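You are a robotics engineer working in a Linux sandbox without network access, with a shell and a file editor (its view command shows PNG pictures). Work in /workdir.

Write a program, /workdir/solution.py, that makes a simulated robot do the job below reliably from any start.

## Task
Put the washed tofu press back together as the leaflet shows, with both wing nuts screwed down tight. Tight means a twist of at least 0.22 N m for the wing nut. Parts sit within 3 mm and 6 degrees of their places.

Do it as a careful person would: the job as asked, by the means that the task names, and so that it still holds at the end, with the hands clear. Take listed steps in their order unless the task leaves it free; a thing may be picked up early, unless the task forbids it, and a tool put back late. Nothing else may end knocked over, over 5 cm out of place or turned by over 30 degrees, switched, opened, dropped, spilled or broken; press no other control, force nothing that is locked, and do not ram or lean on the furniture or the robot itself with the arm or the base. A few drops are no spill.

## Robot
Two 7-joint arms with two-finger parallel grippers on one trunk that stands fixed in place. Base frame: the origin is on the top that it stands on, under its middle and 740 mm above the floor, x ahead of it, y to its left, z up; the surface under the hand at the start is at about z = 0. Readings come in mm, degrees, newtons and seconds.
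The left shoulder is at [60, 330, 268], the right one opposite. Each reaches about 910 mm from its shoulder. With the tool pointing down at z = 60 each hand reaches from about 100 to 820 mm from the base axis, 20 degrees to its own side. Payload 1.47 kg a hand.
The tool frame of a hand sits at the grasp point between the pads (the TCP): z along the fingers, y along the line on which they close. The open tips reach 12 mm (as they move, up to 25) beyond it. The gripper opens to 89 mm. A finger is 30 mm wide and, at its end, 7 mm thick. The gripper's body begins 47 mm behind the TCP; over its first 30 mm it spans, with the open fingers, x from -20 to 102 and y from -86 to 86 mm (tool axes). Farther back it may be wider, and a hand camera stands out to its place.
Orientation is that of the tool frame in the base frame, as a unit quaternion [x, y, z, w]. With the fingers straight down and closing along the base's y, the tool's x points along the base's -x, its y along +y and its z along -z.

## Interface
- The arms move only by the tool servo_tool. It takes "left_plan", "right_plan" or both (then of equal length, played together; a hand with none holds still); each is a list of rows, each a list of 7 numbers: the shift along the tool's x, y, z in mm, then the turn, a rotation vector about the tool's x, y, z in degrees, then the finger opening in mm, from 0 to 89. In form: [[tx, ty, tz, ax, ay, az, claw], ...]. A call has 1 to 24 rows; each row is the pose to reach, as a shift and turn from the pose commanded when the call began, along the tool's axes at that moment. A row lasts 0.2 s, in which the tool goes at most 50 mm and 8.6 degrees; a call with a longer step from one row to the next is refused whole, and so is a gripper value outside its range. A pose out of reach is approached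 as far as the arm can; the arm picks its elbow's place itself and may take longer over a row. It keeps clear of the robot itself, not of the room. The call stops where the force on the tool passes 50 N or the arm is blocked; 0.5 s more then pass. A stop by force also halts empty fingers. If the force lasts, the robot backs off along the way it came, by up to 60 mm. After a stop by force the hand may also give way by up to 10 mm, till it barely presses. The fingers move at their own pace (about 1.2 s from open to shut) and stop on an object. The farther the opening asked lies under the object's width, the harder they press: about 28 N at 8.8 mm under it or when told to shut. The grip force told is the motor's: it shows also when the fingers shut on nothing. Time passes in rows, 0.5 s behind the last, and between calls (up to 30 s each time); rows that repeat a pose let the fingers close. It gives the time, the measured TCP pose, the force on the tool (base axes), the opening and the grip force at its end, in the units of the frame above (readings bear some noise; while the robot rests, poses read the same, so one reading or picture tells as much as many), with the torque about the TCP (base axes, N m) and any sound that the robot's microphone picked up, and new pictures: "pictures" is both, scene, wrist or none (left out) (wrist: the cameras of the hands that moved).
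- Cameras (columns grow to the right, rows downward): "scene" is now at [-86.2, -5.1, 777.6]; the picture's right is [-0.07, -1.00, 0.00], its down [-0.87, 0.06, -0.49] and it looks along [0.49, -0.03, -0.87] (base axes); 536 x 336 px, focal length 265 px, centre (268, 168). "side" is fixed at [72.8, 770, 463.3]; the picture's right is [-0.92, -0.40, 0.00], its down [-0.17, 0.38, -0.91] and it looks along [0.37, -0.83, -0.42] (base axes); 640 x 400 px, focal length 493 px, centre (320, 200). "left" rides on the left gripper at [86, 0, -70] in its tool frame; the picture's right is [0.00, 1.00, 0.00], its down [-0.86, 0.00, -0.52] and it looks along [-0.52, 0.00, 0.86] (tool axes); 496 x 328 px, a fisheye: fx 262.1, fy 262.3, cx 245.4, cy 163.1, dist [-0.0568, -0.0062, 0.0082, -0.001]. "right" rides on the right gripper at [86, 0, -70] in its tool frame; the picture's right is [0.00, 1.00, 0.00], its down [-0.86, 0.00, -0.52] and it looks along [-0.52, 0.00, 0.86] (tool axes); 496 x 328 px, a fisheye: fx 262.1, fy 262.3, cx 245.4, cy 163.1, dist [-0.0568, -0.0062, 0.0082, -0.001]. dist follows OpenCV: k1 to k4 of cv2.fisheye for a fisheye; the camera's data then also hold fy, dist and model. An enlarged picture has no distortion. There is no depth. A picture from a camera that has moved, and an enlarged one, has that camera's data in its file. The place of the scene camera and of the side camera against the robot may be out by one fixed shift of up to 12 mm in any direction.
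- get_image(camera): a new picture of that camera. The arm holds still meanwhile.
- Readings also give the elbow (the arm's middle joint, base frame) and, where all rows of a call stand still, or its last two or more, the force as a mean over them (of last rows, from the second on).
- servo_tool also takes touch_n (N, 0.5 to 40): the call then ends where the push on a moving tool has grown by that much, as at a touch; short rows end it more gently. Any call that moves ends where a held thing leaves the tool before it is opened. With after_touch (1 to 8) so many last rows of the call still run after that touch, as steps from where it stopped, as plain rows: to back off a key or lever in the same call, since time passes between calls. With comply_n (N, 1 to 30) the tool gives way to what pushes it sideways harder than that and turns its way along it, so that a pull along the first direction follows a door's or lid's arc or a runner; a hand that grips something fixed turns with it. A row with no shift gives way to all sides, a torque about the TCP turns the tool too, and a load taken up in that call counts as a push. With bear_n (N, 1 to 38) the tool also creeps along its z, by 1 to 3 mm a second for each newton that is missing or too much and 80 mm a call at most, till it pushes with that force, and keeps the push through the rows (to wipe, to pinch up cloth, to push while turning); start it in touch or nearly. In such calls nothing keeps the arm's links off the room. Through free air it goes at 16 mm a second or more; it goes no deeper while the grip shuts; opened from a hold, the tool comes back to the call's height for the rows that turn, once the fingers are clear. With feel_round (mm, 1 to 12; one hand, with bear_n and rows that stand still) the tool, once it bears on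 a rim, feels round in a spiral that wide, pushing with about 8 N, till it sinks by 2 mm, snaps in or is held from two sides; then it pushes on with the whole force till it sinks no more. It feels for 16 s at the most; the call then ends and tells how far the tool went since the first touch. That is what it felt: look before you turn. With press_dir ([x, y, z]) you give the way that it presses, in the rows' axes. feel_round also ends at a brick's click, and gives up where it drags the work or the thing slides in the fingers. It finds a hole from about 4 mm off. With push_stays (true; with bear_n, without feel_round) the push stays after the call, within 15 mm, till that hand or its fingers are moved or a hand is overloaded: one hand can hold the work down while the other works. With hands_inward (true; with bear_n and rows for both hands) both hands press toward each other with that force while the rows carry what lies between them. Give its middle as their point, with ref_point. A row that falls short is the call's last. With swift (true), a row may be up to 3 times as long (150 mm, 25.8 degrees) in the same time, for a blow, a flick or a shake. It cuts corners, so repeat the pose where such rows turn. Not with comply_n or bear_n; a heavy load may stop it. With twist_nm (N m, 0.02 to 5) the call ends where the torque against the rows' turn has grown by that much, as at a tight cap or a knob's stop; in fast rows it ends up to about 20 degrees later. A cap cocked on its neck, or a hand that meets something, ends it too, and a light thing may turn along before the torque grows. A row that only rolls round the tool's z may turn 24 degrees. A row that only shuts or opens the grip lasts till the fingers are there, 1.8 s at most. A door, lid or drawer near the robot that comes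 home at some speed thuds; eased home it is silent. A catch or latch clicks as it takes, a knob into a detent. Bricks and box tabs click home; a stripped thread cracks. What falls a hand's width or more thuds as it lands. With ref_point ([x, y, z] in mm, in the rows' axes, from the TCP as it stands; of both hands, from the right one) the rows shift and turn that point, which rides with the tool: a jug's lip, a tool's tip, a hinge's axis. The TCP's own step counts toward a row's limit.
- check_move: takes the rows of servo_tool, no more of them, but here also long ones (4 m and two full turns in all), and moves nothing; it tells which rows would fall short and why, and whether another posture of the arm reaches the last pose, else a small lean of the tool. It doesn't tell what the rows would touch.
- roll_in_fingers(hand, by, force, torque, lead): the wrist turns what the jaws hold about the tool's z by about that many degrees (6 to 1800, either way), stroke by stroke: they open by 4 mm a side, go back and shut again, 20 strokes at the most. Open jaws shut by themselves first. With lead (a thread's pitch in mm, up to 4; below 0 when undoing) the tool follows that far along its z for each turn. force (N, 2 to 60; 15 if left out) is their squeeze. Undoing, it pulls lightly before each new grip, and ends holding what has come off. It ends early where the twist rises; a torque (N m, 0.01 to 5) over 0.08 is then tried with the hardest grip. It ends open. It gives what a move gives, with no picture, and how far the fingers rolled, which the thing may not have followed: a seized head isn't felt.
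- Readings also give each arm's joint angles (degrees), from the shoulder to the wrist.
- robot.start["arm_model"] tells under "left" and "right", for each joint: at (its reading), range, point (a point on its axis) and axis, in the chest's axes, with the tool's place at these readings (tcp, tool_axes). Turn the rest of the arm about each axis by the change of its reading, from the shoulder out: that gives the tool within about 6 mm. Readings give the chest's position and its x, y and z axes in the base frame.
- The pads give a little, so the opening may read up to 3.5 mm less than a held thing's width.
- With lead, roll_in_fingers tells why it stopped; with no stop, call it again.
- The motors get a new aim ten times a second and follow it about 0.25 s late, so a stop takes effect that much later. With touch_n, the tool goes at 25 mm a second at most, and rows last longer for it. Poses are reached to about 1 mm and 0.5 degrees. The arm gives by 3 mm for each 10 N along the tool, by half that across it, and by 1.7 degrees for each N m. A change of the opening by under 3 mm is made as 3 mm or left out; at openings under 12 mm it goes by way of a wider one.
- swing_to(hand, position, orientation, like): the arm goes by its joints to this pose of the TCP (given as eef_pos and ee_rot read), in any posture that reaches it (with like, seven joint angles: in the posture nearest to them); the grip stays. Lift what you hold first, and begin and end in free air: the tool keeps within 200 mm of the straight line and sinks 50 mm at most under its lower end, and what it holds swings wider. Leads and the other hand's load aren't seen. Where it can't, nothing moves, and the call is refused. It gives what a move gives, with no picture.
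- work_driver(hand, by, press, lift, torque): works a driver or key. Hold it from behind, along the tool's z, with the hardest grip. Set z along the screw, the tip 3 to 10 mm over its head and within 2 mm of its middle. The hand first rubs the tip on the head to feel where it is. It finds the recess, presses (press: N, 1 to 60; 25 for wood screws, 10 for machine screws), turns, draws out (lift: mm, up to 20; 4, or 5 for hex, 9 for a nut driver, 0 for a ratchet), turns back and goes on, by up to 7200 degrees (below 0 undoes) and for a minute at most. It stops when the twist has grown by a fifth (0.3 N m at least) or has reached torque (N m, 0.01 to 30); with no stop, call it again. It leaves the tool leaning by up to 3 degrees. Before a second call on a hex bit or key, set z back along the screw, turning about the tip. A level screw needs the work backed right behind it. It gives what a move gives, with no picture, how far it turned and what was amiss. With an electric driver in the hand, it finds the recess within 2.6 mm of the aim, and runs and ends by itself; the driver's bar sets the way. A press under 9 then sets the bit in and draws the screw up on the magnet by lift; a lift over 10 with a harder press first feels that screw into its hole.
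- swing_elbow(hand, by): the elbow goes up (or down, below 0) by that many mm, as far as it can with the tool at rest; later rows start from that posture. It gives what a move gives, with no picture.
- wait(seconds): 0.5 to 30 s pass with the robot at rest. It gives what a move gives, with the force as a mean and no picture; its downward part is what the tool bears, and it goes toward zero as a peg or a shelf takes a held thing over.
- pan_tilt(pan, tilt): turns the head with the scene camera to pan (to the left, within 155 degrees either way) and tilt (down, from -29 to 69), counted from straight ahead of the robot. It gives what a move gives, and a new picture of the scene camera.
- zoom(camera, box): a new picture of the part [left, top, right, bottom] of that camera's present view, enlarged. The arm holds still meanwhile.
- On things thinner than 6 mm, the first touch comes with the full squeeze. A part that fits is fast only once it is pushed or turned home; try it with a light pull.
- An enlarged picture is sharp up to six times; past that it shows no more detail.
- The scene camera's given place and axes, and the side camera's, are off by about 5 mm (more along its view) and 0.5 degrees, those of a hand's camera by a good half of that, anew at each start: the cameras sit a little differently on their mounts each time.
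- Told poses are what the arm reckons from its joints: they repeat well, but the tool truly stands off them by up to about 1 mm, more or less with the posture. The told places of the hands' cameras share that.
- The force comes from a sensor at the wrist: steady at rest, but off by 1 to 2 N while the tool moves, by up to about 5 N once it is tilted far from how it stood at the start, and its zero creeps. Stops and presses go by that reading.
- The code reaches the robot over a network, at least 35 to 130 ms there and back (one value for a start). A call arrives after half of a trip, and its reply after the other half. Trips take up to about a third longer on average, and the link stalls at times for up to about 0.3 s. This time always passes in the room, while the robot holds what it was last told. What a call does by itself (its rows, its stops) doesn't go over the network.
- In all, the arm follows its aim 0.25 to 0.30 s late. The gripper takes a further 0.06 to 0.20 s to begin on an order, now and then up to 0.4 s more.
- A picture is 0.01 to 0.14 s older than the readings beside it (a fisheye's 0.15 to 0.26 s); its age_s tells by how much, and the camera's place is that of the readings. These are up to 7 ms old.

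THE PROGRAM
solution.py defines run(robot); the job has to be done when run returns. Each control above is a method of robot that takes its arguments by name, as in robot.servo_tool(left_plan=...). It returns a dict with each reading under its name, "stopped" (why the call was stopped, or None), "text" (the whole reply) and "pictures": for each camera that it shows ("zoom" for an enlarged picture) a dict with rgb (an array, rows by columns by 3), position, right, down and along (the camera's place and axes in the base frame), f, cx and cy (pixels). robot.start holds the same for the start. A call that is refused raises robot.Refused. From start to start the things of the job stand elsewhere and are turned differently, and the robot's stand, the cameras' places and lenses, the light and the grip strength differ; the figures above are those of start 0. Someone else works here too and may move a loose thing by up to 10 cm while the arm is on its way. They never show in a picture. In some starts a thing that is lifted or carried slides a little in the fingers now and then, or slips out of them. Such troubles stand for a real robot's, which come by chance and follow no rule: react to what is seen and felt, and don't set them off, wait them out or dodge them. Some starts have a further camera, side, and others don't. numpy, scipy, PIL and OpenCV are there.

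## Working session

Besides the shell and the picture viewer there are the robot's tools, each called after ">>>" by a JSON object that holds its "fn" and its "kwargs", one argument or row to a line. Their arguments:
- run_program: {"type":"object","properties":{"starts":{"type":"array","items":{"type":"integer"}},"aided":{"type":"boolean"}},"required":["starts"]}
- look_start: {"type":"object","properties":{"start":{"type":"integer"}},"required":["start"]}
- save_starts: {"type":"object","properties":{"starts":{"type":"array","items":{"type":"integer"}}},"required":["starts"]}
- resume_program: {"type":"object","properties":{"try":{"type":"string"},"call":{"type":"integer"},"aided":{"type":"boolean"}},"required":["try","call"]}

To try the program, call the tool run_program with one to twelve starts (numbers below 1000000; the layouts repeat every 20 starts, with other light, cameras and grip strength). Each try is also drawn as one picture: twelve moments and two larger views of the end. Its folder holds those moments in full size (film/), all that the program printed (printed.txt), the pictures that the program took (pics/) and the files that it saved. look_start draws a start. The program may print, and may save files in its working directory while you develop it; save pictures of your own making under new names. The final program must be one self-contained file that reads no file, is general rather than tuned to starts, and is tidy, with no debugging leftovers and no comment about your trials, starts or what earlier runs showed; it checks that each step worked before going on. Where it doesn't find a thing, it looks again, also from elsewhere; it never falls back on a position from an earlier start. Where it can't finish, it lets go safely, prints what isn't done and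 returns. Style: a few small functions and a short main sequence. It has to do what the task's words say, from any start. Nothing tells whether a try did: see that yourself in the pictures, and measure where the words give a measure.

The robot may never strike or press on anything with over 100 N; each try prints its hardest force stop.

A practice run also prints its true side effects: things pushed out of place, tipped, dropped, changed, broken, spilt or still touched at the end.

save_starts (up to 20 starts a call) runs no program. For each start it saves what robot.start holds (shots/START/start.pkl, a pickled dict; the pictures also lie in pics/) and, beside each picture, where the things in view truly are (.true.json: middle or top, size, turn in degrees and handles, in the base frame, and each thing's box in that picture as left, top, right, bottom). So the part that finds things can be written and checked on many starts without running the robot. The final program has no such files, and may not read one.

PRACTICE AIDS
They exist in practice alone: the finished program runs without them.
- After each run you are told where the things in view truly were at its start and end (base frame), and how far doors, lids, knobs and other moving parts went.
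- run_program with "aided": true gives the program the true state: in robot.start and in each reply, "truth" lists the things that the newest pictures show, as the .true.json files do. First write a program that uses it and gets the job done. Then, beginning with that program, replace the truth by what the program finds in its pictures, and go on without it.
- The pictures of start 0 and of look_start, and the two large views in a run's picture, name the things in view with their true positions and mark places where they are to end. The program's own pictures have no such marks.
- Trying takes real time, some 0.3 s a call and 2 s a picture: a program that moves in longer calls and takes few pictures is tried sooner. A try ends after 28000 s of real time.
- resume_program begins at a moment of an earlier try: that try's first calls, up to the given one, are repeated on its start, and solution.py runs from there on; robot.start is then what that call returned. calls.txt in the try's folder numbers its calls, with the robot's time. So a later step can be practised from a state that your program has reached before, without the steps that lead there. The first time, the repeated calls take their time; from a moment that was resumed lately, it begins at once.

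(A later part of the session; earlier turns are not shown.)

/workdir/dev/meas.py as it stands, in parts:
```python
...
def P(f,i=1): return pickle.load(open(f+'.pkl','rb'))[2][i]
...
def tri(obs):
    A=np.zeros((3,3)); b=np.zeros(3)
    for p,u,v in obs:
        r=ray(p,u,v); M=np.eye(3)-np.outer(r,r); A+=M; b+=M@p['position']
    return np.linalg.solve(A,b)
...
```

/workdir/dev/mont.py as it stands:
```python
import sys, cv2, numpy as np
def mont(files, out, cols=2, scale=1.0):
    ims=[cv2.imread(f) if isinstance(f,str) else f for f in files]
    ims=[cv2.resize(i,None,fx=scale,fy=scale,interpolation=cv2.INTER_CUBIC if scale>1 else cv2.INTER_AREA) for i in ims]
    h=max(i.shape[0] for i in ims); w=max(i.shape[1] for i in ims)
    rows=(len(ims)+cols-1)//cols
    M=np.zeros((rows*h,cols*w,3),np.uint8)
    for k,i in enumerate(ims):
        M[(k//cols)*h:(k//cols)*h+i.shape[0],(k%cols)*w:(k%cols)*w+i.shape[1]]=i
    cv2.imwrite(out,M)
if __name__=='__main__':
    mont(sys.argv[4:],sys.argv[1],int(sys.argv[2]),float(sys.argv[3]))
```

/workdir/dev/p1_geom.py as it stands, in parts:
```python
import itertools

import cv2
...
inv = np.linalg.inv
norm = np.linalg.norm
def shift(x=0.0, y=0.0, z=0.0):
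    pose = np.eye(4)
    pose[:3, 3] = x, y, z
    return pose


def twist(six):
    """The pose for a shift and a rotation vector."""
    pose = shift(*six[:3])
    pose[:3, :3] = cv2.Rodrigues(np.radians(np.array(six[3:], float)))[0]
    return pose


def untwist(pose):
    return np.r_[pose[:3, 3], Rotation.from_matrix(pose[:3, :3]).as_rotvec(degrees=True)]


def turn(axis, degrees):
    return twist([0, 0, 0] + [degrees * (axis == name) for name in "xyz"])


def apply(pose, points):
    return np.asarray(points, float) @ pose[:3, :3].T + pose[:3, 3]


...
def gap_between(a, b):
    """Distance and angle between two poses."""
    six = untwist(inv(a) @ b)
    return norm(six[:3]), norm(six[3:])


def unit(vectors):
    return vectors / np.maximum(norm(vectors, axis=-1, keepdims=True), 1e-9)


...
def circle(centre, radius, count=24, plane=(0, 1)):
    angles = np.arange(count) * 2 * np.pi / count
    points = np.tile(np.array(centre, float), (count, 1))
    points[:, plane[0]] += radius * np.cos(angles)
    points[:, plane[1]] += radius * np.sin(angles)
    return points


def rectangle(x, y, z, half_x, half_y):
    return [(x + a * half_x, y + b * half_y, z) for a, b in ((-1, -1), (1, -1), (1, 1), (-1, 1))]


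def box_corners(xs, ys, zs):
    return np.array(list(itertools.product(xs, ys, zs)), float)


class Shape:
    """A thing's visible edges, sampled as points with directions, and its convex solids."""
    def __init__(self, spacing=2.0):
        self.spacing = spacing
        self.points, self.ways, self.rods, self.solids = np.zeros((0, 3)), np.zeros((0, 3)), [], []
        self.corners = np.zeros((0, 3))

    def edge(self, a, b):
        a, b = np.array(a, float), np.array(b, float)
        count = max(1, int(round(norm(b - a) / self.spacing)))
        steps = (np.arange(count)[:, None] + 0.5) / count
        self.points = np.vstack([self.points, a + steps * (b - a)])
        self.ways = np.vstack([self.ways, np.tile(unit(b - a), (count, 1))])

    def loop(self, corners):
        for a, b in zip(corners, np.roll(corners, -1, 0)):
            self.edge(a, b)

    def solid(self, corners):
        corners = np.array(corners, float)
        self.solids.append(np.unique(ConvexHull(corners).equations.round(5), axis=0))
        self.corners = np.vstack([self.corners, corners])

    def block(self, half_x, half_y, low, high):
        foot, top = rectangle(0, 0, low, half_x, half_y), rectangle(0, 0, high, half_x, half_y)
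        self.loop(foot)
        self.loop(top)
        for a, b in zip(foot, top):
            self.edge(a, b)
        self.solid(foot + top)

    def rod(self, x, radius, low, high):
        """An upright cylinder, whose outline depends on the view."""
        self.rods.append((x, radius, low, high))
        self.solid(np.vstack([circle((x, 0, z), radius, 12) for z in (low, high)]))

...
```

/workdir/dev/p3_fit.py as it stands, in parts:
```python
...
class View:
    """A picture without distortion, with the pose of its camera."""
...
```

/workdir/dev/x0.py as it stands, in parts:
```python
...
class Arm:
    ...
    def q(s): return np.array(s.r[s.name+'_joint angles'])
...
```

View /workdir/tmp/a.png

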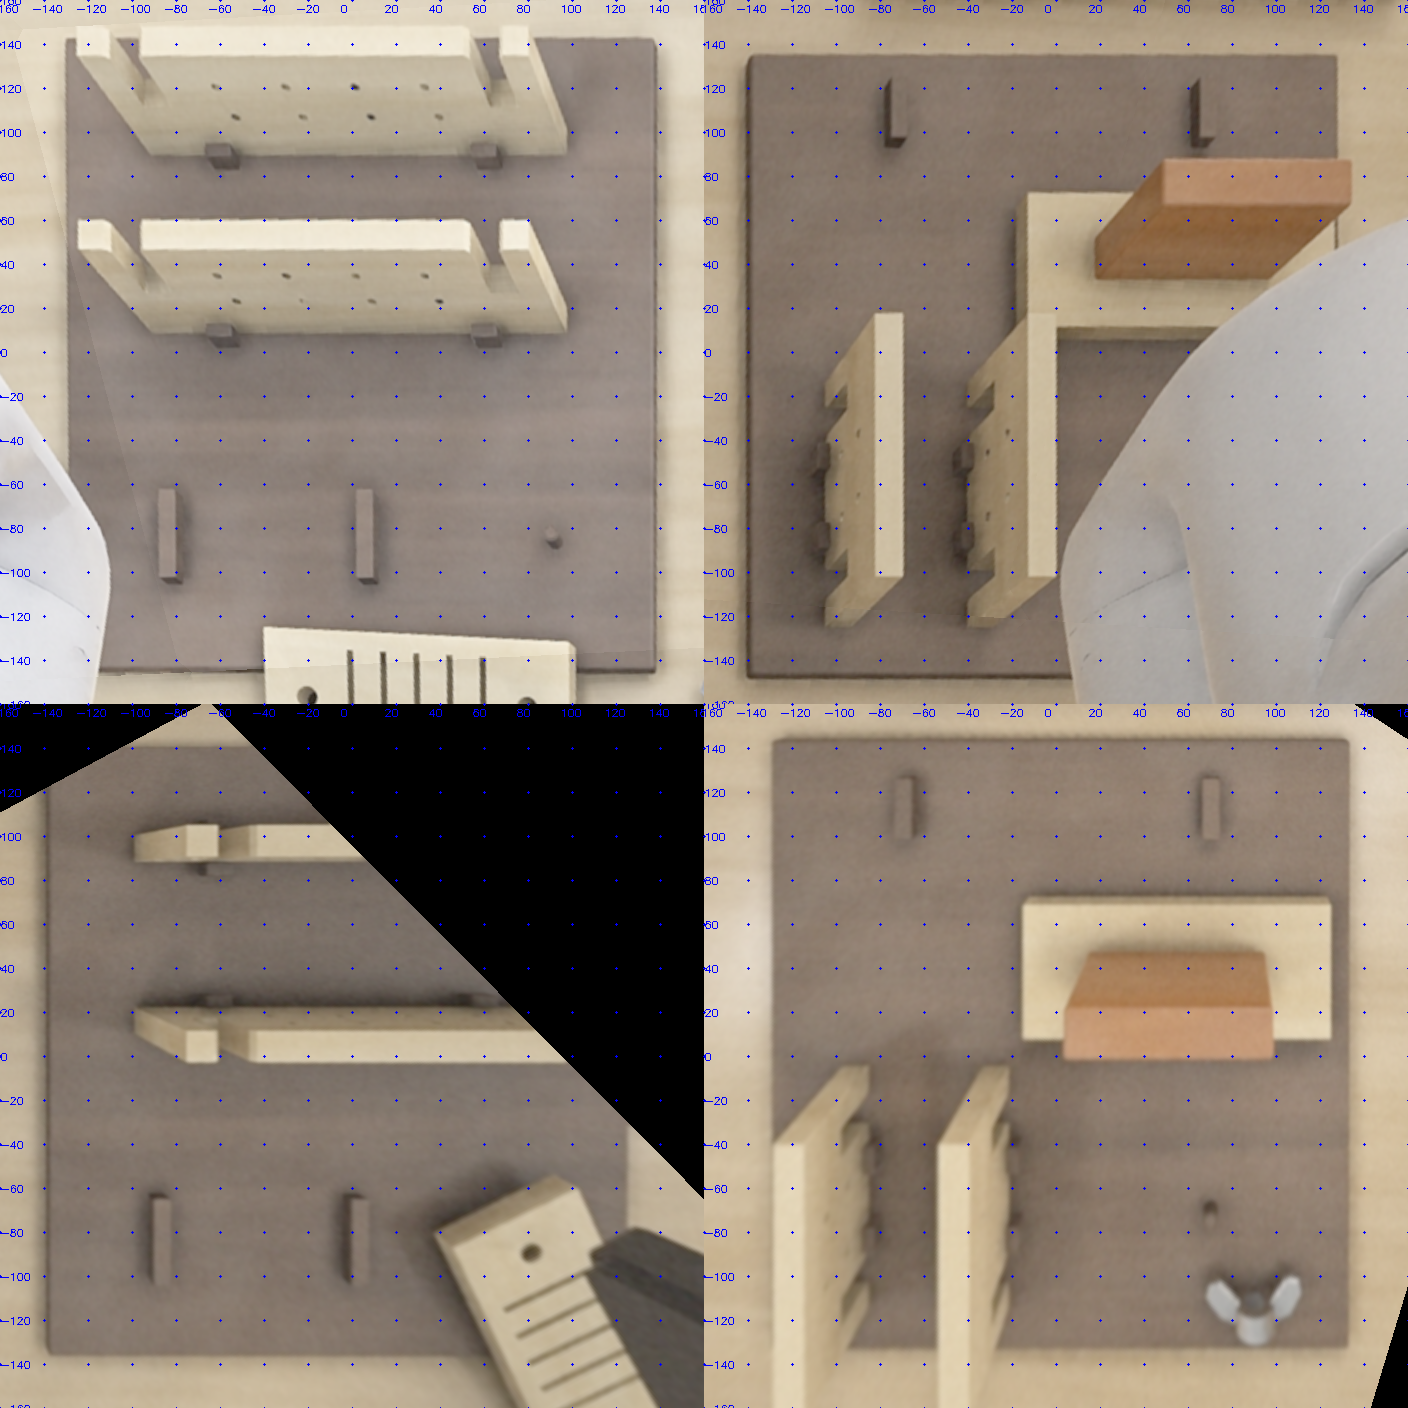

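View /workdir/tmp/b.png

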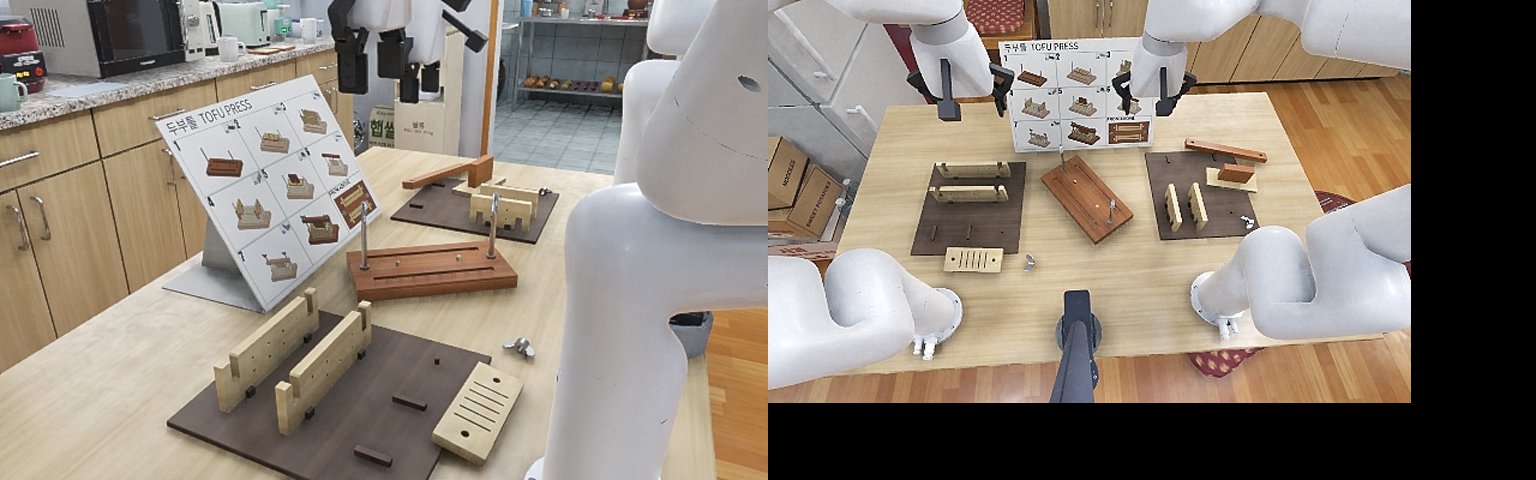

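```bash
cd /workdir/dev; cat > t8.py <<'E'
from meas import *
st=pickle.load(open('/workdir/shots/0/start.pkl','rb')); P=st['pictures']
sc,sd=P['scene'],P['side']
print(tri([(sc,(999-768)/1.2,43/1.2),(sd,158/1.2,120/1.2)]), tri([(sc,(1013-768)/1.2,152/1.2),(sd,268/1.2,312/1.2)]))
print(st.keys()); print(st['arm_model'])
for k in ('left','right'): print(k,{a:b for a,b in P[k].items() if a!='rgb'})
E
python3 t8.py; cat x0.py | head -5; cat t2.py | head -30
```

```text
[668.99 170.97 277.92] [517.38 180.75  24.43]
dict_keys(['stopped', 'text', 't', 'left_eef_pos', 'left_ee_rot', 'left_force', 'left_wrist_torque', 'left_finger_gap', 'left_finger_force', 'left_joint angles', 'left_elbow', 'right_eef_pos', 'right_ee_rot', 'right_force', 'right_wrist_torque', 'right_finger_gap', 'right_finger_force', 'right_joint angles', 'right_elbow', 'chest position', 'chest axes', 'head pan, tilt', 'pictures', 'arm_model'])
{'left': {'at': [61.78, -31.06, -24.08, 122.86, -12.25, 86.21, -138.33], 'range': [[-175.0, 175.0], [-116.0, 118.0], [-175.0, 175.0], [-3.0, 181.0], [-175.0, 175.0], [-95.0, 178.0], [-175.0, 175.0]], 'point': [[60.0, 330.0, 0.0], [60.0, 330.0, 0.0], [-11.5, 463.2, 251.0], [26.8, 437.2, 275.8], [296.8, 218.7, 327.6], [296.8, 218.7, 327.6], [353.4, 168.4, 230.4]], 'axis': [[0.0, 0.0, -1.0], [0.8811, 0.4729, 0.0], [0.244, -0.4546, -0.8566], [0.6391, 0.7397, -0.2105], [-0.745, 0.6634, 0.0691], [0.6651, 0.7468, 0.0011], [0.0015, -0.0029, 1.0]], 'slides': [False, False, False, False, False, False, False], 'tcp': [353.1, 168.8, 80.6], 'tool_axes': [[-1.0, 0.0003, 0.0015], [0.0003, 1.0, 0.0029], [-0.0015, 0.0029, -1.0]]}, 'right': {'at': [82.09, -26.07, -51.0, 125.57, -20.82, 72.67, -139.51], 'range': [[-175.0, 175.0], [-116.0, 118.0], [-175.0, 175.0], [-3.0, 181.0], [-175.0, 175.0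], [-95.0, 178.0], [-175.0, 175.0]], 'point': [[60.0, -330.0, 0.0], [60.0, -330.0, 0.0], [42.3, -457.5, 263.2], [86.8, -433.8, 277.7], [369.3, -227.8, 244.9], [369.3, -227.8, 244.9], [426.9, -178.2, 147.9]], 'axis': [[0.0, 0.0, 1.0], [-0.9905, 0.1376, 0.0], [-0.0605, -0.4353, 0.8982], [-0.5273, 0.778, 0.3415], [0.7245, 0.6217, -0.2976], [-0.6506, 0.7594, 0.0024], [-0.0014, 0.002, -1.0]], 'slides': [False, False, False, False, False, False, False], 'tcp': [426.7, -177.9, -1.9], 'tool_axes': [[-1.0, -0.0017, 0.0014], [-0.0017, 1.0, 0.002], [-0.0014, 0.002, -1.0]]}}
left {'position': array([266.6, 168.6, 419.4]), 'right': array([0., 1., 0.]), 'down': array([ 0.86, -0.  ,  0.52]), 'along': array([ 0.52,  0.  , -0.86]), 'f': 262.1, 'cx': 245.4, 'cy': 163.1, 'fy': 262.3, 'dist': array([-0.06, -0.01,  0.01, -0.  ]), 'model': 'fisheye', 'age_s': 0.26}
right {'position': array([ 340.6, -179.2,  336.7]), 'right': array([-0.,  1.,  0.]), 'down': array([0.86, 0.  , 0.52]), 'along': array([ 0.52,  0.  , -0.86]), 'f': 262.1, 'cx': 245.4, 'cy': 163.1, 'fy': 262.3, 'dist': array([-0.06, -0.01,  0.01, -0.  ]), 'model': 'fisheye', 'age_s': 0.156}
import numpy as np, pickle, time
np.set_printoptions(suppress=True,linewidth=200,precision=2)
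from scipy.spatial.transform import Rotation as Rot
def T(R=None,p=(0,0,0)):
    M=np.eye(4)
import pickle,sys,glob
from p3_fit import *
import parm,dbg
from mont import mont
np.set_printoptions(suppress=True,linewidth=200,precision=2)
D=dict(parm.D); D.update(top=24,ph=31.5,gy=37.1,gw=6.7,gl=96,px=50,sx=104,b_hx=104,b_hr=5,d_t=10,d_bx=40,d_by=10,l_c=2,s_c=2,l_hx1=15,l_hx2=45,f_hx=50,f_sp=15,f_sl=21)
e='/workdir/runs/006_start0/'
F=Shape()
for g in(-1,1): F.solid(box_corners((-16,16),(g*43,g*62),(-50,14)))
CAM=np.eye(4); CAM[:3,:3]=np.array([[0,1,0],[-.856,0,-.517],[-.517,0,.856]]).T; CAM[:3,3]=86.2,0,-70.5
def VS(f):
    out=[]
    for p in pickle.load(open(e+f+'.pkl','rb'))[2][1:]:
        v=View(p,shift(0,0,0) @ (shift(1,0,8.5) if f[0] in 'BWF' and f!='BO' else shift(0,0,5.5))); v.blockers=[(F,v.told@inv(CAM))]; out.append(v)
    return out
pz=lambda x,y,z,yaw:shift(x,y,z)@turn('z',yaw)
jobs={'base':('B',8,pz(351,-34,0,34.4),'top gy gw gl px pr ph sx sr'),
'floor':('F',2,pz(187,252,11,85)@turn('x',-9)@shift(0,0,-6),'f_hx f_hr f_sp f_sw f_sl'),
'long':('W',3,pz(363,275,8,-92),'l_ni l_no l_nz l_c l_hx1 l_hx2 l_hz1 l_hz2 l_hr'),
'short':('S',2,pz(292,-261,8,0),'s_ni s_no s_nz s_c s_hx s_hz1 s_hz2 s_hr'),
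'lid':('D',3,pz(382,-452,8,77),'d_t d_bx d_by'),
'bar':('X',2,pz(484,-462,20,77)@turn('y',-5)@turn('x',8)@shift(0,0,-8),'b_hx b_hr'),
'nut':('N',5,pz(246,-458,17,178)@turn('x',90)@turn('z',20)@shift(0,0,-11),'n_h n_hole n_t n_z0 n_x1 n_z1 n_x2 n_z2 n_x3 n_z3 n_x4 n_z4 n_x5 n_z5')}
def ba(name):
    pre,n,g,keys=jobs[name]; keys=keys.split()
    sets=[VS(pre+str(i)) for i in range(n) if glob.glob(e+pre+str(i)+'.pkl')]
    mk=getattr(parm,name); sh=mk(D); poses=[]
    for vs in sets:
        st=[g]
        if name=='nut': st=[g@twist([0,0,0,0,0,r]) for r in (0,-40)]
```

```bash
cd /workdir/dev; cat > p2_shapes.py <<'E'
from p1_geom import *
# ---------------------------------------------------------------- the press, its surroundings and the hand
# Each part has its origin in the middle of its underside and its length along x.

PLATE_TOP, STUD_X, STUD_TOP, BAR_TOP = 23.5, 104.0, 136.0, 117.5
HUB_RADIUS, HUB_HEIGHT = 9.0, 11.3
WING = [(9, 3.2), (15.9, 6.2), (21.3, 15.4), (20.4, 21.0), (15.3, 22.1), (7.65, 12.8)]
SIDES = (-1, 1)


class Kind(Shape):
    """A shape with a name, the poses in which it looks the same, and the pairs of faces to take it by."""

    def __init__(self, name, spacing=2.0):
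        super().__init__(spacing)
        self.name, self.twins, self.pinches = name, [np.eye(4), turn("z", 180)], []

    def allow_flip(self, height):
        self.twins += [twin @ shift(z=height) @ turn("x", 180) for twin in self.twins]

    def pinch(self, frame, width, half_x, half_z):
        """Two faces that lie the width apart along the frame's y."""
        self.pinches.append((frame, width, half_x, half_z))


def make_base():
    base = Kind("base")
    base.block(124.7, 64.8, 0, PLATE_TOP)
    for side in SIDES:
        base.loop(rectangle(0, side * 37, PLATE_TOP, 95.7, 6.65))
        base.rod(side * STUD_X, 4, PLATE_TOP + 8, STUD_TOP - 1)
        base.loop(circle((side * STUD_X, 0, STUD_TOP), 3.2, 12))
        base.solid(np.vstack([circle((side * STUD_X, 0, z), 8, 6) for z in (PLATE_TOP, PLATE_TOP + 6)]))
        base.rod(side * 50, 4.1, PLATE_TOP + 1, PLATE_TOP + 8)
        base.loop(circle((side * 50, 0, PLATE_TOP + 7.7), 4.1, 12))
    return base


def make_floor():
    floor = Kind("slotted floor")
    floor.block(69, 29, 0, 12)
    for z in (0, 12):
        for side in SIDES:
            floor.loop(circle((side * 50, 0, z), 4.6, 16))
        for x in range(-30, 31, 15):
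            floor.loop(rectangle(x, 0, z, 1.4, 20.8))
    floor.allow_flip(12)
    floor.pinch(shift(z=6), 58, 69, 6)
    return floor


def make_wall(name, half, height, notch, holes, notches_up):
    """notch is its inner side, its outer side and its depth; the mouth is bevelled."""
    wall = Kind(name)
    inner, outer, depth = notch
    mouth, root, back, bevel = (height, height - depth, 0, height - 2) if notches_up else (0, depth, height, 2)
    outline = [(inner - 2, mouth), (inner, bevel), (inner, root), (outer, root), (outer, bevel), (outer + 2, mouth),
               (half, mouth), (half, back)]
    outline += [(-x, z) for x, z in outline[::-1]]
    for y in (-6, 6):
        wall.loop([(x, y, z) for x, z in outline])
        for (x, z), side in itertools.product(holes, SIDES):
            wall.loop(circle((side * x, y, z), 1.95, 8, (0, 2)))
    for x, z in outline:
        wall.edge((x, -6, z), (x, 6, z))
    ear = [(outer, back)] + outline[4:8]
    for piece in ([(x, z) for x in (-half, half) for z in (back, root)], ear, [(-x, z) for x, z in ear],
                  [(side * x, z) for side in SIDES for x, z in [(inner, back)] + outline[:2]]):
        wall.solid([(x, y, z) for x, z in piece for y in (-6, 6)])
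    wall.pinch(shift(z=height / 2), 12, inner - 2 if notches_up else half, height / 2)
    wall.pinch(shift(z=height / 2) @ turn("x", 90), height, inner - 2 if notches_up else half, 6)
    return wall


def make_lid():
    lid = Kind("lid")
    lid.block(69, 30, 0, 12)
    lid.block(39.5, 9.8, 12, 66)
    lid.pinch(shift(z=39), 20, 38, 27)
    return lid


def make_bar():
    bar = Kind("cross bar")
    bar.block(122, 14, 0, 16)
    for side, z in itertools.product(SIDES, (0, 16)):
        bar.loop(circle((side * STUD_X, 0, z), 5, 16))
    bar.allow_flip(16)
    bar.pinch(shift(z=8), 28, 122, 8)
    return bar


def make_nut():
    nut = Kind("wing nut", 0.8)
    nut.rod(0, HUB_RADIUS, 0, HUB_HEIGHT)
    for z in (0, HUB_HEIGHT):
        nut.loop(circle((0, 0, z), HUB_RADIUS, 48))
        nut.loop(circle((0, 0, z), 4.4, 32))
    for side in SIDES:
        faces = [[(side * x, y, z) for x, z in WING] for y in (-1.4, 1.4)]
        for face in faces:
            for a, b in zip(face, face[1:]):
                nut.edge(a, b)
        nut.solid(faces[0] + faces[1])
    return nut


def make_board(name, studs):
    """A drying board with its cleats, rails and pins, each given as x, y, half length and half width."""
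    board = Kind(name, 4.0)
    board.block(135, 142.5, 0, 8)
    for x, y, half_x, half_y in studs:
        board.loop(rectangle(x, y, 17, half_x, half_y))
        board.solid(box_corners((x - half_x, x + half_x), (y - half_y, y + half_y), (8, 18)))
    board.twins = [np.eye(4)]
    return board


def make_leaflet():
    """The leaflet leans back from its lower edge, which runs along y."""
    leaflet = Kind("leaflet", 6.0)
    face = [(0, -210, 2), (0, 210, 2), (153, 210, 267), (153, -210, 267)]
    leaflet.loop(face)
    leaflet.solid(face + rectangle(96, 0, 0, 97, 210))
    leaflet.twins = [np.eye(4)]
    return leaflet


BASE, FLOOR, LID, BAR, NUT, LEAFLET = make_base(), make_floor(), make_lid(), make_bar(), make_nut(), make_leaflet()
LONG_WALL = make_wall("long wall", 95, 60, (69.7, 82.3, 30), [(x, z) for x in (15, 45) for z in (24, 42)], True)
SHORT_WALL = make_wall("short wall", 56, 55, (30.65, 43.4, 25.9), [(14, 19.3), (14, 37.4)], False)
FIRST_BOARD = make_board("first board", [(x, y + d, 6, 3) for x in (-60, 60) for y in (15, 95) for d in (-9.5, 9.5)]
                         + [(-85, -85, 4, 20), (5, -85, 4, 20), (90, -85, 3, 3)])
SECOND_BOARD = make_board("second board", [(x + d, y, 3, 6) for x in (-95, -30) for y in (-83, -47) for d in (-9.5, 9.5)]
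                          + [(-70, 112, 4, 14), (70, 112, 4, 14), (70, -70, 3, 3)])


def finger_reach(opening):
    """How far the finger tips stand beyond the TCP."""
    return np.sqrt(55 ** 2 - (opening / 2 - 9.035) ** 2) - 30.04


@functools.lru_cache(None)
def hand_shape(opening, whole=True):
    """The gripper in its tool frame; without the whole, only what its own camera can see."""
    hand, half, tip = Shape(), opening / 2, finger_reach(opening)
    for side in SIDES:
        for levels in (((0, 7), (12, 7)), ((12, 9), (22, 13), (38, 13)), ((38, 20), (70, 42), (95, 44))):
            hand.solid(np.vstack([box_corners((-15, 15), (side * half, side * (half + thick)), [tip - back])
                                  for back, thick in levels]))
    hand.solid(rectangle(0, 0, -47, 24, 50) + rectangle(0, 0, -85, 36, 55) + rectangle(0, 0, -150, 41, 51))
    if whole:
        hand.solid(box_corners((-61, -30), (-20, 20), (-128, -77)))
        hand.solid(np.vstack([box_corners((70, 113), (-17, 17), (-105, -62)), box_corners([35], (-17, 17), (-150, -115))]))
        hand.solid(np.vstack([circle((0, 0, z), radius, 12) for z, radius in ((-150, 45), (-170, 60), (-260, 50))]))
    return hand
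E
python3 - <<'E'
import re
s=open('p1_geom.py').read()
s=s.replace("import itertools\n","import functools\nimport itertools\n")
s=s.replace("""        self.corners = np.zeros((0, 3))

""","""        self.hulls = []

""")
s=s.replace("""        corners = np.array(corners, float)
        self.solids.append(np.unique(ConvexHull(corners).equations.round(5), axis=0))
        self.corners = np.vstack([self.corners, corners])
""","""        self.hulls.append(ConvexHull(np.array(corners, float)))
        self.solids.append(np.unique(self.hulls[-1].equations.round(5), axis=0))

    @functools.cached_property
    def corners(self):
        return np.vstack([hull.points for hull in self.hulls])

    @functools.cached_property
    def middle(self):
        return (self.corners.min(0) + self.corners.max(0)) / 2

    @functools.cached_property
    def skin(self):
        \"\"\"Points all over the surface, the closer together the nearer they are to the origin.\"\"\"
        points = []
        for hull in self.hulls:
            for triangle in hull.points[hull.simplices]:
                count = int(norm(triangle - np.roll(triangle, 1, 0), axis=1).max() / 4) + 1
                a, b = np.nonzero(np.add.outer(np.arange(count + 1), np.arange(count + 1)) <= count)
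                points.append(np.stack([a, b, count - a - b], 1) / count @ triangle)
        points = np.vstack(points)
        cell = 4.0 * 2 ** np.digitize(norm(points, axis=1), (60, 130))[:, None]
        kept = np.unique(np.c_[points // cell, cell], axis=0, return_index=True)[1]
        return np.vstack([self.corners, points[kept]])
""")
open('p1_geom.py','w').write(s)
E
python3 -c "
import time;t=time.time()
from p2_shapes import *
print(time.time()-t);t=time.time()
for w in (12,18,43,58,89): print(w,finger_reach(w),len(hand_shape(w).skin))
print(time.time()-t,len(BAR.skin),len(NUT.skin),len(LONG_WALL.skin))"; python3 --version; grep -n "class Arm" -A60 x0.py | grep -n "def " 
```

```text
0.46659088134765625
12 24.876197747112826 2641
18 24.95998886363524 2554
43 23.528869457923044 2491
58 21.20840265803413 2433
89 11.998479694203972 2173
0.14499187469482422 861 168 1096
Python 3.13.15
2:12-    def __init__(s,robot,name):
9:19-    def pose(s): return T(Rot.from_quat(s.r[s.name+'_ee_rot']).as_matrix(),s.r[s.name+'_eef_pos'])
11:21-    def q(s): return np.array(s.r[s.name+'_joint angles'])
12:22-    def fk(s,q):
22:32-    def ik(s,G):
37:47-    def swing(s,G):
42:52-    def move(s,G,claw=None,step=40,**kw):
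52:62-def lookpose(pt,dist,yaw,lean):
```

```bash
cd /workdir/dev; cat > p5_arm.py <<'E'
from p2_shapes import *
from p3_fit import *
# ---------------------------------------------------------------- the arms

MOUNT = shift(86.2, 0, -70.5) @ turn("y", -31.1) @ turn("z", 90)
OPEN = 89


class Trouble(Exception):
    """A step did not work out."""


def upright(x, y, z, yaw):
    return shift(x, y, z) @ turn("z", yaw)


def pointing_down(x, y, z, yaw, lean=0.0):
    """A tool pose with the camera on the side of the yaw."""
    return upright(x, y, z, yaw) @ turn("x", 180) @ turn("y", lean)


def raised(pose, height):
    return shift(z=height) @ pose


class Chain:
    """An arm's kinematics, for many postures at once."""

    def __init__(self, model, chest):
        self.rest, self.limits = np.array(model["at"]), np.array(model["range"]) + (4, -4)
        self.points, self.axes = apply(chest, model["point"]), unit(np.array(model["axis"])) @ chest[:3, :3].T
        self.tool = shift(*model["tcp"])
        self.tool[:3, :3] = Rotation.from_matrix(np.array(model["tool_axes"]).T).as_matrix()
        self.tool = chest @ self.tool

    def forward(self, angles):
        """The tool's poses, and each joint's place and axis."""
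        frames, points, axes = np.tile(np.eye(4), (len(angles), 1, 1)), [], []
        for point, axis, angle in zip(self.points, self.axes, np.radians(angles - self.rest).T):
            points.append(frames[:, :3, :3] @ point + frames[:, :3, 3])
            axes.append(frames[:, :3, :3] @ axis)
            step = np.tile(np.eye(4), (len(angles), 1, 1))
            step[:, :3, :3] = Rotation.from_rotvec(angle[:, None] * axis).as_matrix()
            step[:, :3, 3] = point - step[:, :3, :3] @ point
            frames = frames @ step
        return frames @ self.tool, np.stack(points, 1), np.stack(axes, 1)

    def links(self, angles):
        """Points along the forearm and the wrist."""
        _, points, axes = self.forward(angles)
        elbow, wrist = points[:, 3], points[:, 5]
        forearm = axes[:, 4] * ((elbow - wrist) * axes[:, 4]).sum(1, keepdims=True)
        return np.stack([wrist + part * forearm for part in np.linspace(0, 1, 8)] + [elbow, points[:, 6]], 1)

    def solve(self, goals, seeds):
        """Joint angles for each goal, keeping the elbow's swivel near its seed, and whether they reach it."""
        angles = seeds.copy()
        for count in range(45):
            tools, points, axes = self.forward(angles)
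            turns = Rotation.from_matrix(goals[:, :3, :3] @ tools[:, :3, :3].transpose(0, 2, 1)).as_rotvec()
            error = np.c_[goals[:, :3, 3] - tools[:, :3, 3], 200 * turns]
            rates = np.concatenate([np.cross(axes, tools[:, None, :3, 3] - points), 200 * axes], 2)
            pinned = (angles <= self.limits[:, 0]) | (angles >= self.limits[:, 1])
            pinned[:, 6] = False
            rates[pinned] *= 0.3
            swivel = np.zeros_like(angles)
            swivel[:, 2] = np.radians(seeds - angles)[:, 2] * 0.2 * (count < 30)
            error_left = error - np.einsum("nj,njk->nk", swivel, rates)
            push = np.linalg.solve(rates.transpose(0, 2, 1) @ rates + 100 * np.eye(6), error_left[..., None])
            step = np.degrees((rates @ push)[..., 0] + swivel)
            angles += step * np.minimum(1, 20 / np.maximum(np.abs(step).max(1, keepdims=True), 1e-9))
            angles[:, :6] = np.clip(angles[:, :6], *self.limits[:6].T)
        angles[:, 6] = (angles[:, 6] + 180) % 360 - 180
        return angles, (norm(error, axis=1) < 1) & (np.abs(angles[:, 6]) < self.limits[6, 1])

    def postures(self, goals):
        """Several postures for each goal, with how awkward they are; infinite where they don't reach it."""
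        styles = np.array([(0, 0), (50, 0), (-50, 0), (0, 90), (0, -90)], float)
        away = goals[:, :3, 3] - 250 * goals[:, :3, 2] - self.points[0]
        seeds = np.tile([0.0, -10, 0, 60, 0, 70, 0], (len(goals), len(styles), 1))
        seeds[..., 0] = np.degrees(np.arctan2(away[:, 1:2], away[:, :1])) * np.sign(self.axes[0, 2]) - styles[:, 0]
        seeds[..., 2], seeds[..., 4] = styles.T
        angles, reached = self.solve(np.repeat(goals, len(styles), 0), seeds.reshape(-1, 7))
        slack = np.minimum(angles - self.limits[:, 0], self.limits[:, 1] - angles)
        awkward = (np.exp(-slack / 6).sum(1) * 4 + (angles[:, 2] / 60) ** 2 + (angles[:, 4] / 120) ** 2
                   + 3 * np.exp(-np.abs(angles[:, 5]) / 12) + 4 * np.exp(-np.abs(angles[:, 3] - 10) / 15))
        return angles.reshape(len(goals), -1, 7), np.where(reached, awkward, np.inf).reshape(len(goals), -1)


class Arm:
    """One arm with its gripper and its camera."""

    def __init__(self, robot, name):
        self.robot, self.name, self.reply = robot, name, robot.start
        chest = shift(*robot.start["chest position"])
        chest[:3, :3] = np.array(robot.start["chest axes"]).T
        self.chain = Chain(robot.start["arm_model"][name], chest)
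        self.shoulder = self.chain.points[0]
        self.side = np.sign(self.shoulder[1])
        self.lens = robot.start["pictures"][name]
        self.aim, self.opening = self.pose, OPEN
        self.correction = np.eye(4)
        self.held, self.hold = None, None

    def reading(self, name):
        return np.array(self.reply[f"{self.name}_{name}"])

    @property
    def pose(self):
        pose = shift(*self.reading("eef_pos"))
        pose[:3, :3] = Rotation.from_quat(self.reading("ee_rot")).as_matrix()
        return pose

    @property
    def angles(self):
        return self.reading("joint angles")

    @property
    def gap(self):
        return float(self.reading("finger_gap"))

    def rows_to(self, goal, step, degrees):
        six = untwist(inv(self.aim) @ goal)
        count = int(max(1, np.ceil(norm(six[:3]) / step), np.ceil(norm(six[3:]) / degrees)))
        return [[*(six * (row + 1) / count), self.opening] for row in range(min(count, 24))], count <= 24

    def play(self, rows, **options):
        """Runs the rows; tells whether they ran to their end."""
        self.reply = self.robot.servo_tool(**{f"{self.name}_plan": np.array(rows, float).tolist()}, **options)
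        self.aim = self.aim @ twist(rows[-1][:6])
        distance, angle = gap_between(self.aim, self.pose)
        arrived = not self.reply["stopped"] and distance < 4 and angle < 3
        if not arrived or "bear_n" in options or "comply_n" in options:
            self.aim = self.pose
        return arrived

    def line(self, goal, step=30.0, degrees=8.0, **options):
        """Moves straight to the goal; tells whether it got there."""
        while True:
            rows, last = self.rows_to(goal, step, degrees)
            arrived = self.play(rows, **options)
            if last or not arrived:
                return arrived

    def go(self, goal, step=30.0):
        if not self.line(goal, step):
            raise Trouble(f"the {self.name} hand was held up: {self.reply['stopped'] or 'out of reach'}")

    def fingers(self, opening):
        self.opening = float(np.clip(opening, 0, OPEN))
        self.play([[0, 0, 0, 0, 0, 0, self.opening]])

    def swing(self, goal, angles):
        try:
            self.reply = self.robot.swing_to(hand=self.name, position=goal[:3, 3].tolist(), like=angles.tolist(),
                                             orientation=Rotation.from_matrix(goal[:3, :3]).as_quat().tolist())
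        except self.robot.Refused as refusal:
            raise Trouble(f"the {self.name} arm finds no way: {refusal}") from None
        self.aim = self.pose
        if self.reply["stopped"]:
            raise Trouble(f"the {self.name} arm was held up: {self.reply['stopped']}")

    def box_round(self, points):
        """The part of the fisheye picture whose enlargement shows the points."""
        local = apply(inv(self.pose @ MOUNT @ self.correction), points)
        flat = np.clip(local[:, :2] / np.maximum(local[:, 2:], 20), -0.85, 0.85)
        half = np.ptp(flat, axis=0).max() / 2 + 0.06
        square = (flat.min(0) + flat.max(0)) / 2 + half * np.array([(-1, -1), (1, -1), (1, 1), (-1, 1)])
        angles = np.arctan(norm(square, axis=1, keepdims=True))
        pixels = unit(square) * angles * (1 + self.lens["dist"][0] * angles ** 2) * self.lens["f"]
        columns, rows = np.sort(pixels + (self.lens["cx"], self.lens["cy"]), axis=0).T
        height, width = self.lens["rgb"].shape[:2]
        left, top = np.clip([columns[1], rows[1]], 0, [width - 40, height - 40])
        right, bottom = np.clip([columns[2], rows[2]], [left + 40, top + 40], [width, height])
        return [float(value) for value in (left, top, right, bottom)]

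    def look(self, points):
        picture = self.robot.zoom(camera=self.name, box=self.box_round(points))["pictures"]["zoom"]
        view = View(picture, self.correction)
        view.tool = view.told @ inv(MOUNT)
        view.blockers = [(hand_shape(round(self.gap), False), view.tool)]
        return view
E
cat > t9.py <<'E'
import pickle,time
from p5_arm import *
np.set_printoptions(suppress=True,linewidth=200,precision=2)
print(MOUNT)
class R: pass
r=R(); r.start=pickle.load(open('/workdir/shots/0/start.pkl','rb'))
L=Arm(r,'left'); Rr=Arm(r,'right')
for a in (L,Rr):
    G=np.array([pointing_down(350,0,50,y) for y in range(0,360,60)]+[pointing_down(187,252,30,y,l) for y,l in ((85,0),(-95,0),(-95,20),(-95,-20),(-5,30))]+[pointing_down(57,227,30,y,l) for y,l in ((0,0),(-90,-30),(90,30))]+[pointing_down(350,a.side*250,20,y,-70) for y in (0,90,180,270)])
    t=time.time(); q,c=a.chain.postures(G); print(time.time()-t)
    for i in range(len(G)): k=c[i].argmin(); print(q[i,k].round(),c[i])
t=time.time(); q,c=a.chain.postures(np.repeat(G,10,0)); print(time.time()-t)
E
python3 t9.py
```

```text
[[  0.    -0.86  -0.52  86.2 ]
 [  1.     0.     0.     0.  ]
 [  0.    -0.52   0.86 -70.5 ]
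 [  0.     0.     0.     1.  ]]
0.022367000579833984
[ 50.  12.  -1. 135.   0.  33.  48.] [0.2  0.93 0.83 0.21 0.2 ]
[ 48.  12.   1. 135.  -0.  33. 109.] [0.2  2.81 0.77 0.23 0.2 ]
[ 92.  17. -42. 134.  20.  35. 154.] [ inf 2.67 0.94 2.55 3.25]
[  50.   12.   -1.  135.    1.   33. -132.] [0.21 0.74 2.89 0.21 2.85]
[ 49.  12.   0. 135.  -0.  33. -71.] [0.2  0.81 3.01 0.2  0.21]
[ 49.  12.  -0. 135.   0.  33. -11.] [0.2  0.87 0.89 0.2  0.2 ]
[  18. -101.   94.  177.   91.  102.   90.] [inf inf inf inf inf]
[  42. -106. -100.  177.  -95.  107.  -39.] [inf inf inf inf inf]
[ -22. -112.   81.  177.   93.  120. -123.] [inf inf inf inf inf]
[ 67. -32. -26. 177. -38.  50. -19.] [inf inf inf inf inf]
[  81. -112.  -56.  177.  -82.  112.   85.] [inf inf inf inf inf]
[  60. -112.   10.  177.   12.  113.   64.] [inf inf inf inf inf]
[ 89. -20.   2. 176.   1.  55.  -0.] [3.25 3.48 3.51 3.25 3.25]
[ 124.  -25.  -42.  175.  -20.   57. -165.] [ inf 5.03 4.82  inf  inf]
[  8.  48.   1. 100.   8. 102.   5.] [0.02 0.66 0.71 0.02 0.02]
[-25.  28.   1. 144.  63.  73.   8.] [0.3 0.8 1.1 0.3 0.3]
[ 106.   32.  -40.  173. -125.   61.   28.] [ 5.     inf  3.73 16.51   inf]
[ 48.  36.  -1. 126. -40.  83. -13.] [0.12 0.89 0.61 0.12 0.12]
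0.021464824676513672
[ 49.  12.  -1. 135.   0.  33.  48.] [0.2  0.93 0.83 0.21 0.2 ]
[ 49.  12.  -0. 135.   0.  33. -11.] [0.2  0.87 0.89 0.2  0.2 ]
[ 48.  12.   0. 135.  -0.  33. -71.] [0.2  0.81 3.02 0.2  0.21]
[  50.   12.   -1.  135.    0.   33. -132.] [0.21 0.74 2.89 0.21 2.85]
[ 92.  17. -42. 135.  20.  35. 154.] [ inf 2.67 0.94 2.55 3.24]
[ 48.  12.   1. 135.  -0.  33. 109.] [0.2  2.81 0.77 0.23 0.2 ]
[78. 38.  0. 97. -0. 45. -7.] [0.08 0.8  0.82 0.08 0.08]
[110.  47. -40.  95.  36.  52. 151.] [ inf 4.02 0.72  inf  inf]
[102.  64. -44.  62.  34.  86. 157.] [ inf 3.1  1.15  inf  inf]
[104.  35. -25. 114.  48.  19. 136.] [ inf 3.67 0.98 3.01  inf]
[ 86.  41.   1.  95. -40.  52. 119.] [0.18 4.   0.55 6.14 0.16]
[ 88.  32.   2. 108.  -2.  40.  92.] [0.11 2.96 0.7  0.12 0.11]
[ 89.  29.  11. 127.  56. -10. 129.] [2.78 1.52 1.54 7.06 7.06]
[ 91.  27.  -1. 133.  -0. -11.   1.] [1.23 1.37 1.37 1.52 1.53]
[  8.  48.   1. 100.   8. 102.   5.] [0.02 0.66 0.71 0.02 0.02]
[ 48.  36.  -1. 126. -40.  83. -13.] [0.12 0.89 0.61 0.12 0.12]
[ 106.   32.  -40.  173. -125.   61.   28.] [ 5.04   inf  3.75 16.51   inf]
[-25.  28.   1. 144.  63.  73.   8.] [0.3 0.8 1.1 0.3 0.3]
0.11371731758117676
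```

```bash
cd /workdir/dev; python3 - <<'E'
s=open('p5_arm.py').read()
s=s.replace("""        styles = np.array([(0, 0), (50, 0), (-50, 0), (0, 90), (0, -90)], float)
""","""        styles = np.array([(0, 0, 70), (50, 0, 70), (-50, 0, 70), (30, 140, -40), (-30, -140, -40),
                           (30, -140, -40), (-30, 140, -40)], float)
""").replace("seeds[..., 2], seeds[..., 4] = styles.T","seeds[..., 2], seeds[..., 4], seeds[..., 5] = styles.T").replace("[0.0, -10, 0, 60, 0, 70, 0]","[0.0, 10, 0, 130, 0, 0, 0]")
open('p5_arm.py','w').write(s)
E
python3 t9.py | head -22
```

```text
[[  0.    -0.86  -0.52  86.2 ]
 [  1.     0.     0.     0.  ]
 [  0.    -0.52   0.86 -70.5 ]
 [  0.     0.     0.     1.  ]]
0.027162551879882812
[ 49.  12.  -0. 135.   0.  33.  49.] [0.2  0.84 0.89 2.17 2.6  6.16 6.14]
[ 50.  12.  -1. 135.   0.  33. 108.] [0.2  0.82 0.95 2.24 2.37 6.14 6.14]
[107.  23. -57. 133.  33.  38. 145.] [2.7   inf 1.17 2.28 2.3  6.14 6.14]
[  47.   12.    1.  135.   -0.   33. -131.] [0.21 1.   0.89 2.34 2.26 6.14 6.14]
[ 48.  12.   1. 135.  -0.  33. -71.] [0.2  0.91 0.83 2.44 2.2  6.14 6.14]
[ 49.  12.   0. 135.  -0.  33. -11.] [0.2  0.87 0.86 3.84 2.18 6.9   inf]
[ 68.  -7. -32. 164. 171. -22. -50.] [ inf  inf  inf 7.18 7.18 7.19 6.96]
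[ -12.   -7.   38.  164. -168.  -23.  100.] [ inf  inf  inf 7.19 7.19 5.69 7.19]
[   8.   -1.  -31.  171. -137.  -26.   21.] [  inf   inf   inf 10.15  3.49  3.53   inf]
[ -52.  -55.   89.  160. -127.  -49.   70.] [ inf  inf  inf  inf 7.52 3.6  5.34]
[  29. -112.  -24.  177.  -37.   93.   37.] [inf inf inf inf inf inf inf]
[141. -20. -33. 174. 154. -25. -46.] [ inf  inf  inf 8.42 8.42 5.28 5.2 ]
[ 91. -20.   0. 176.   1.  55.   0.] [3.25 3.48 3.51 5.37 5.11 4.2   inf]
[ 130.  -27.  -49.  175.  -24.   58. -161.] [ inf 4.42 4.3  4.71 4.34 6.28 6.31]
[  8.  48.   0. 100.   8. 102.   5.] [0.02 0.67 0.72  inf  inf  inf  inf]
[-25.  28.   1. 144.  63.  73.   8.] [0.3  0.84 1.04 7.01 5.55 2.31 8.21]
[  82.   77.  -13.  168.   56.  -86. -114.] [4.72  inf 3.5  5.09 6.87  inf 2.97]
```

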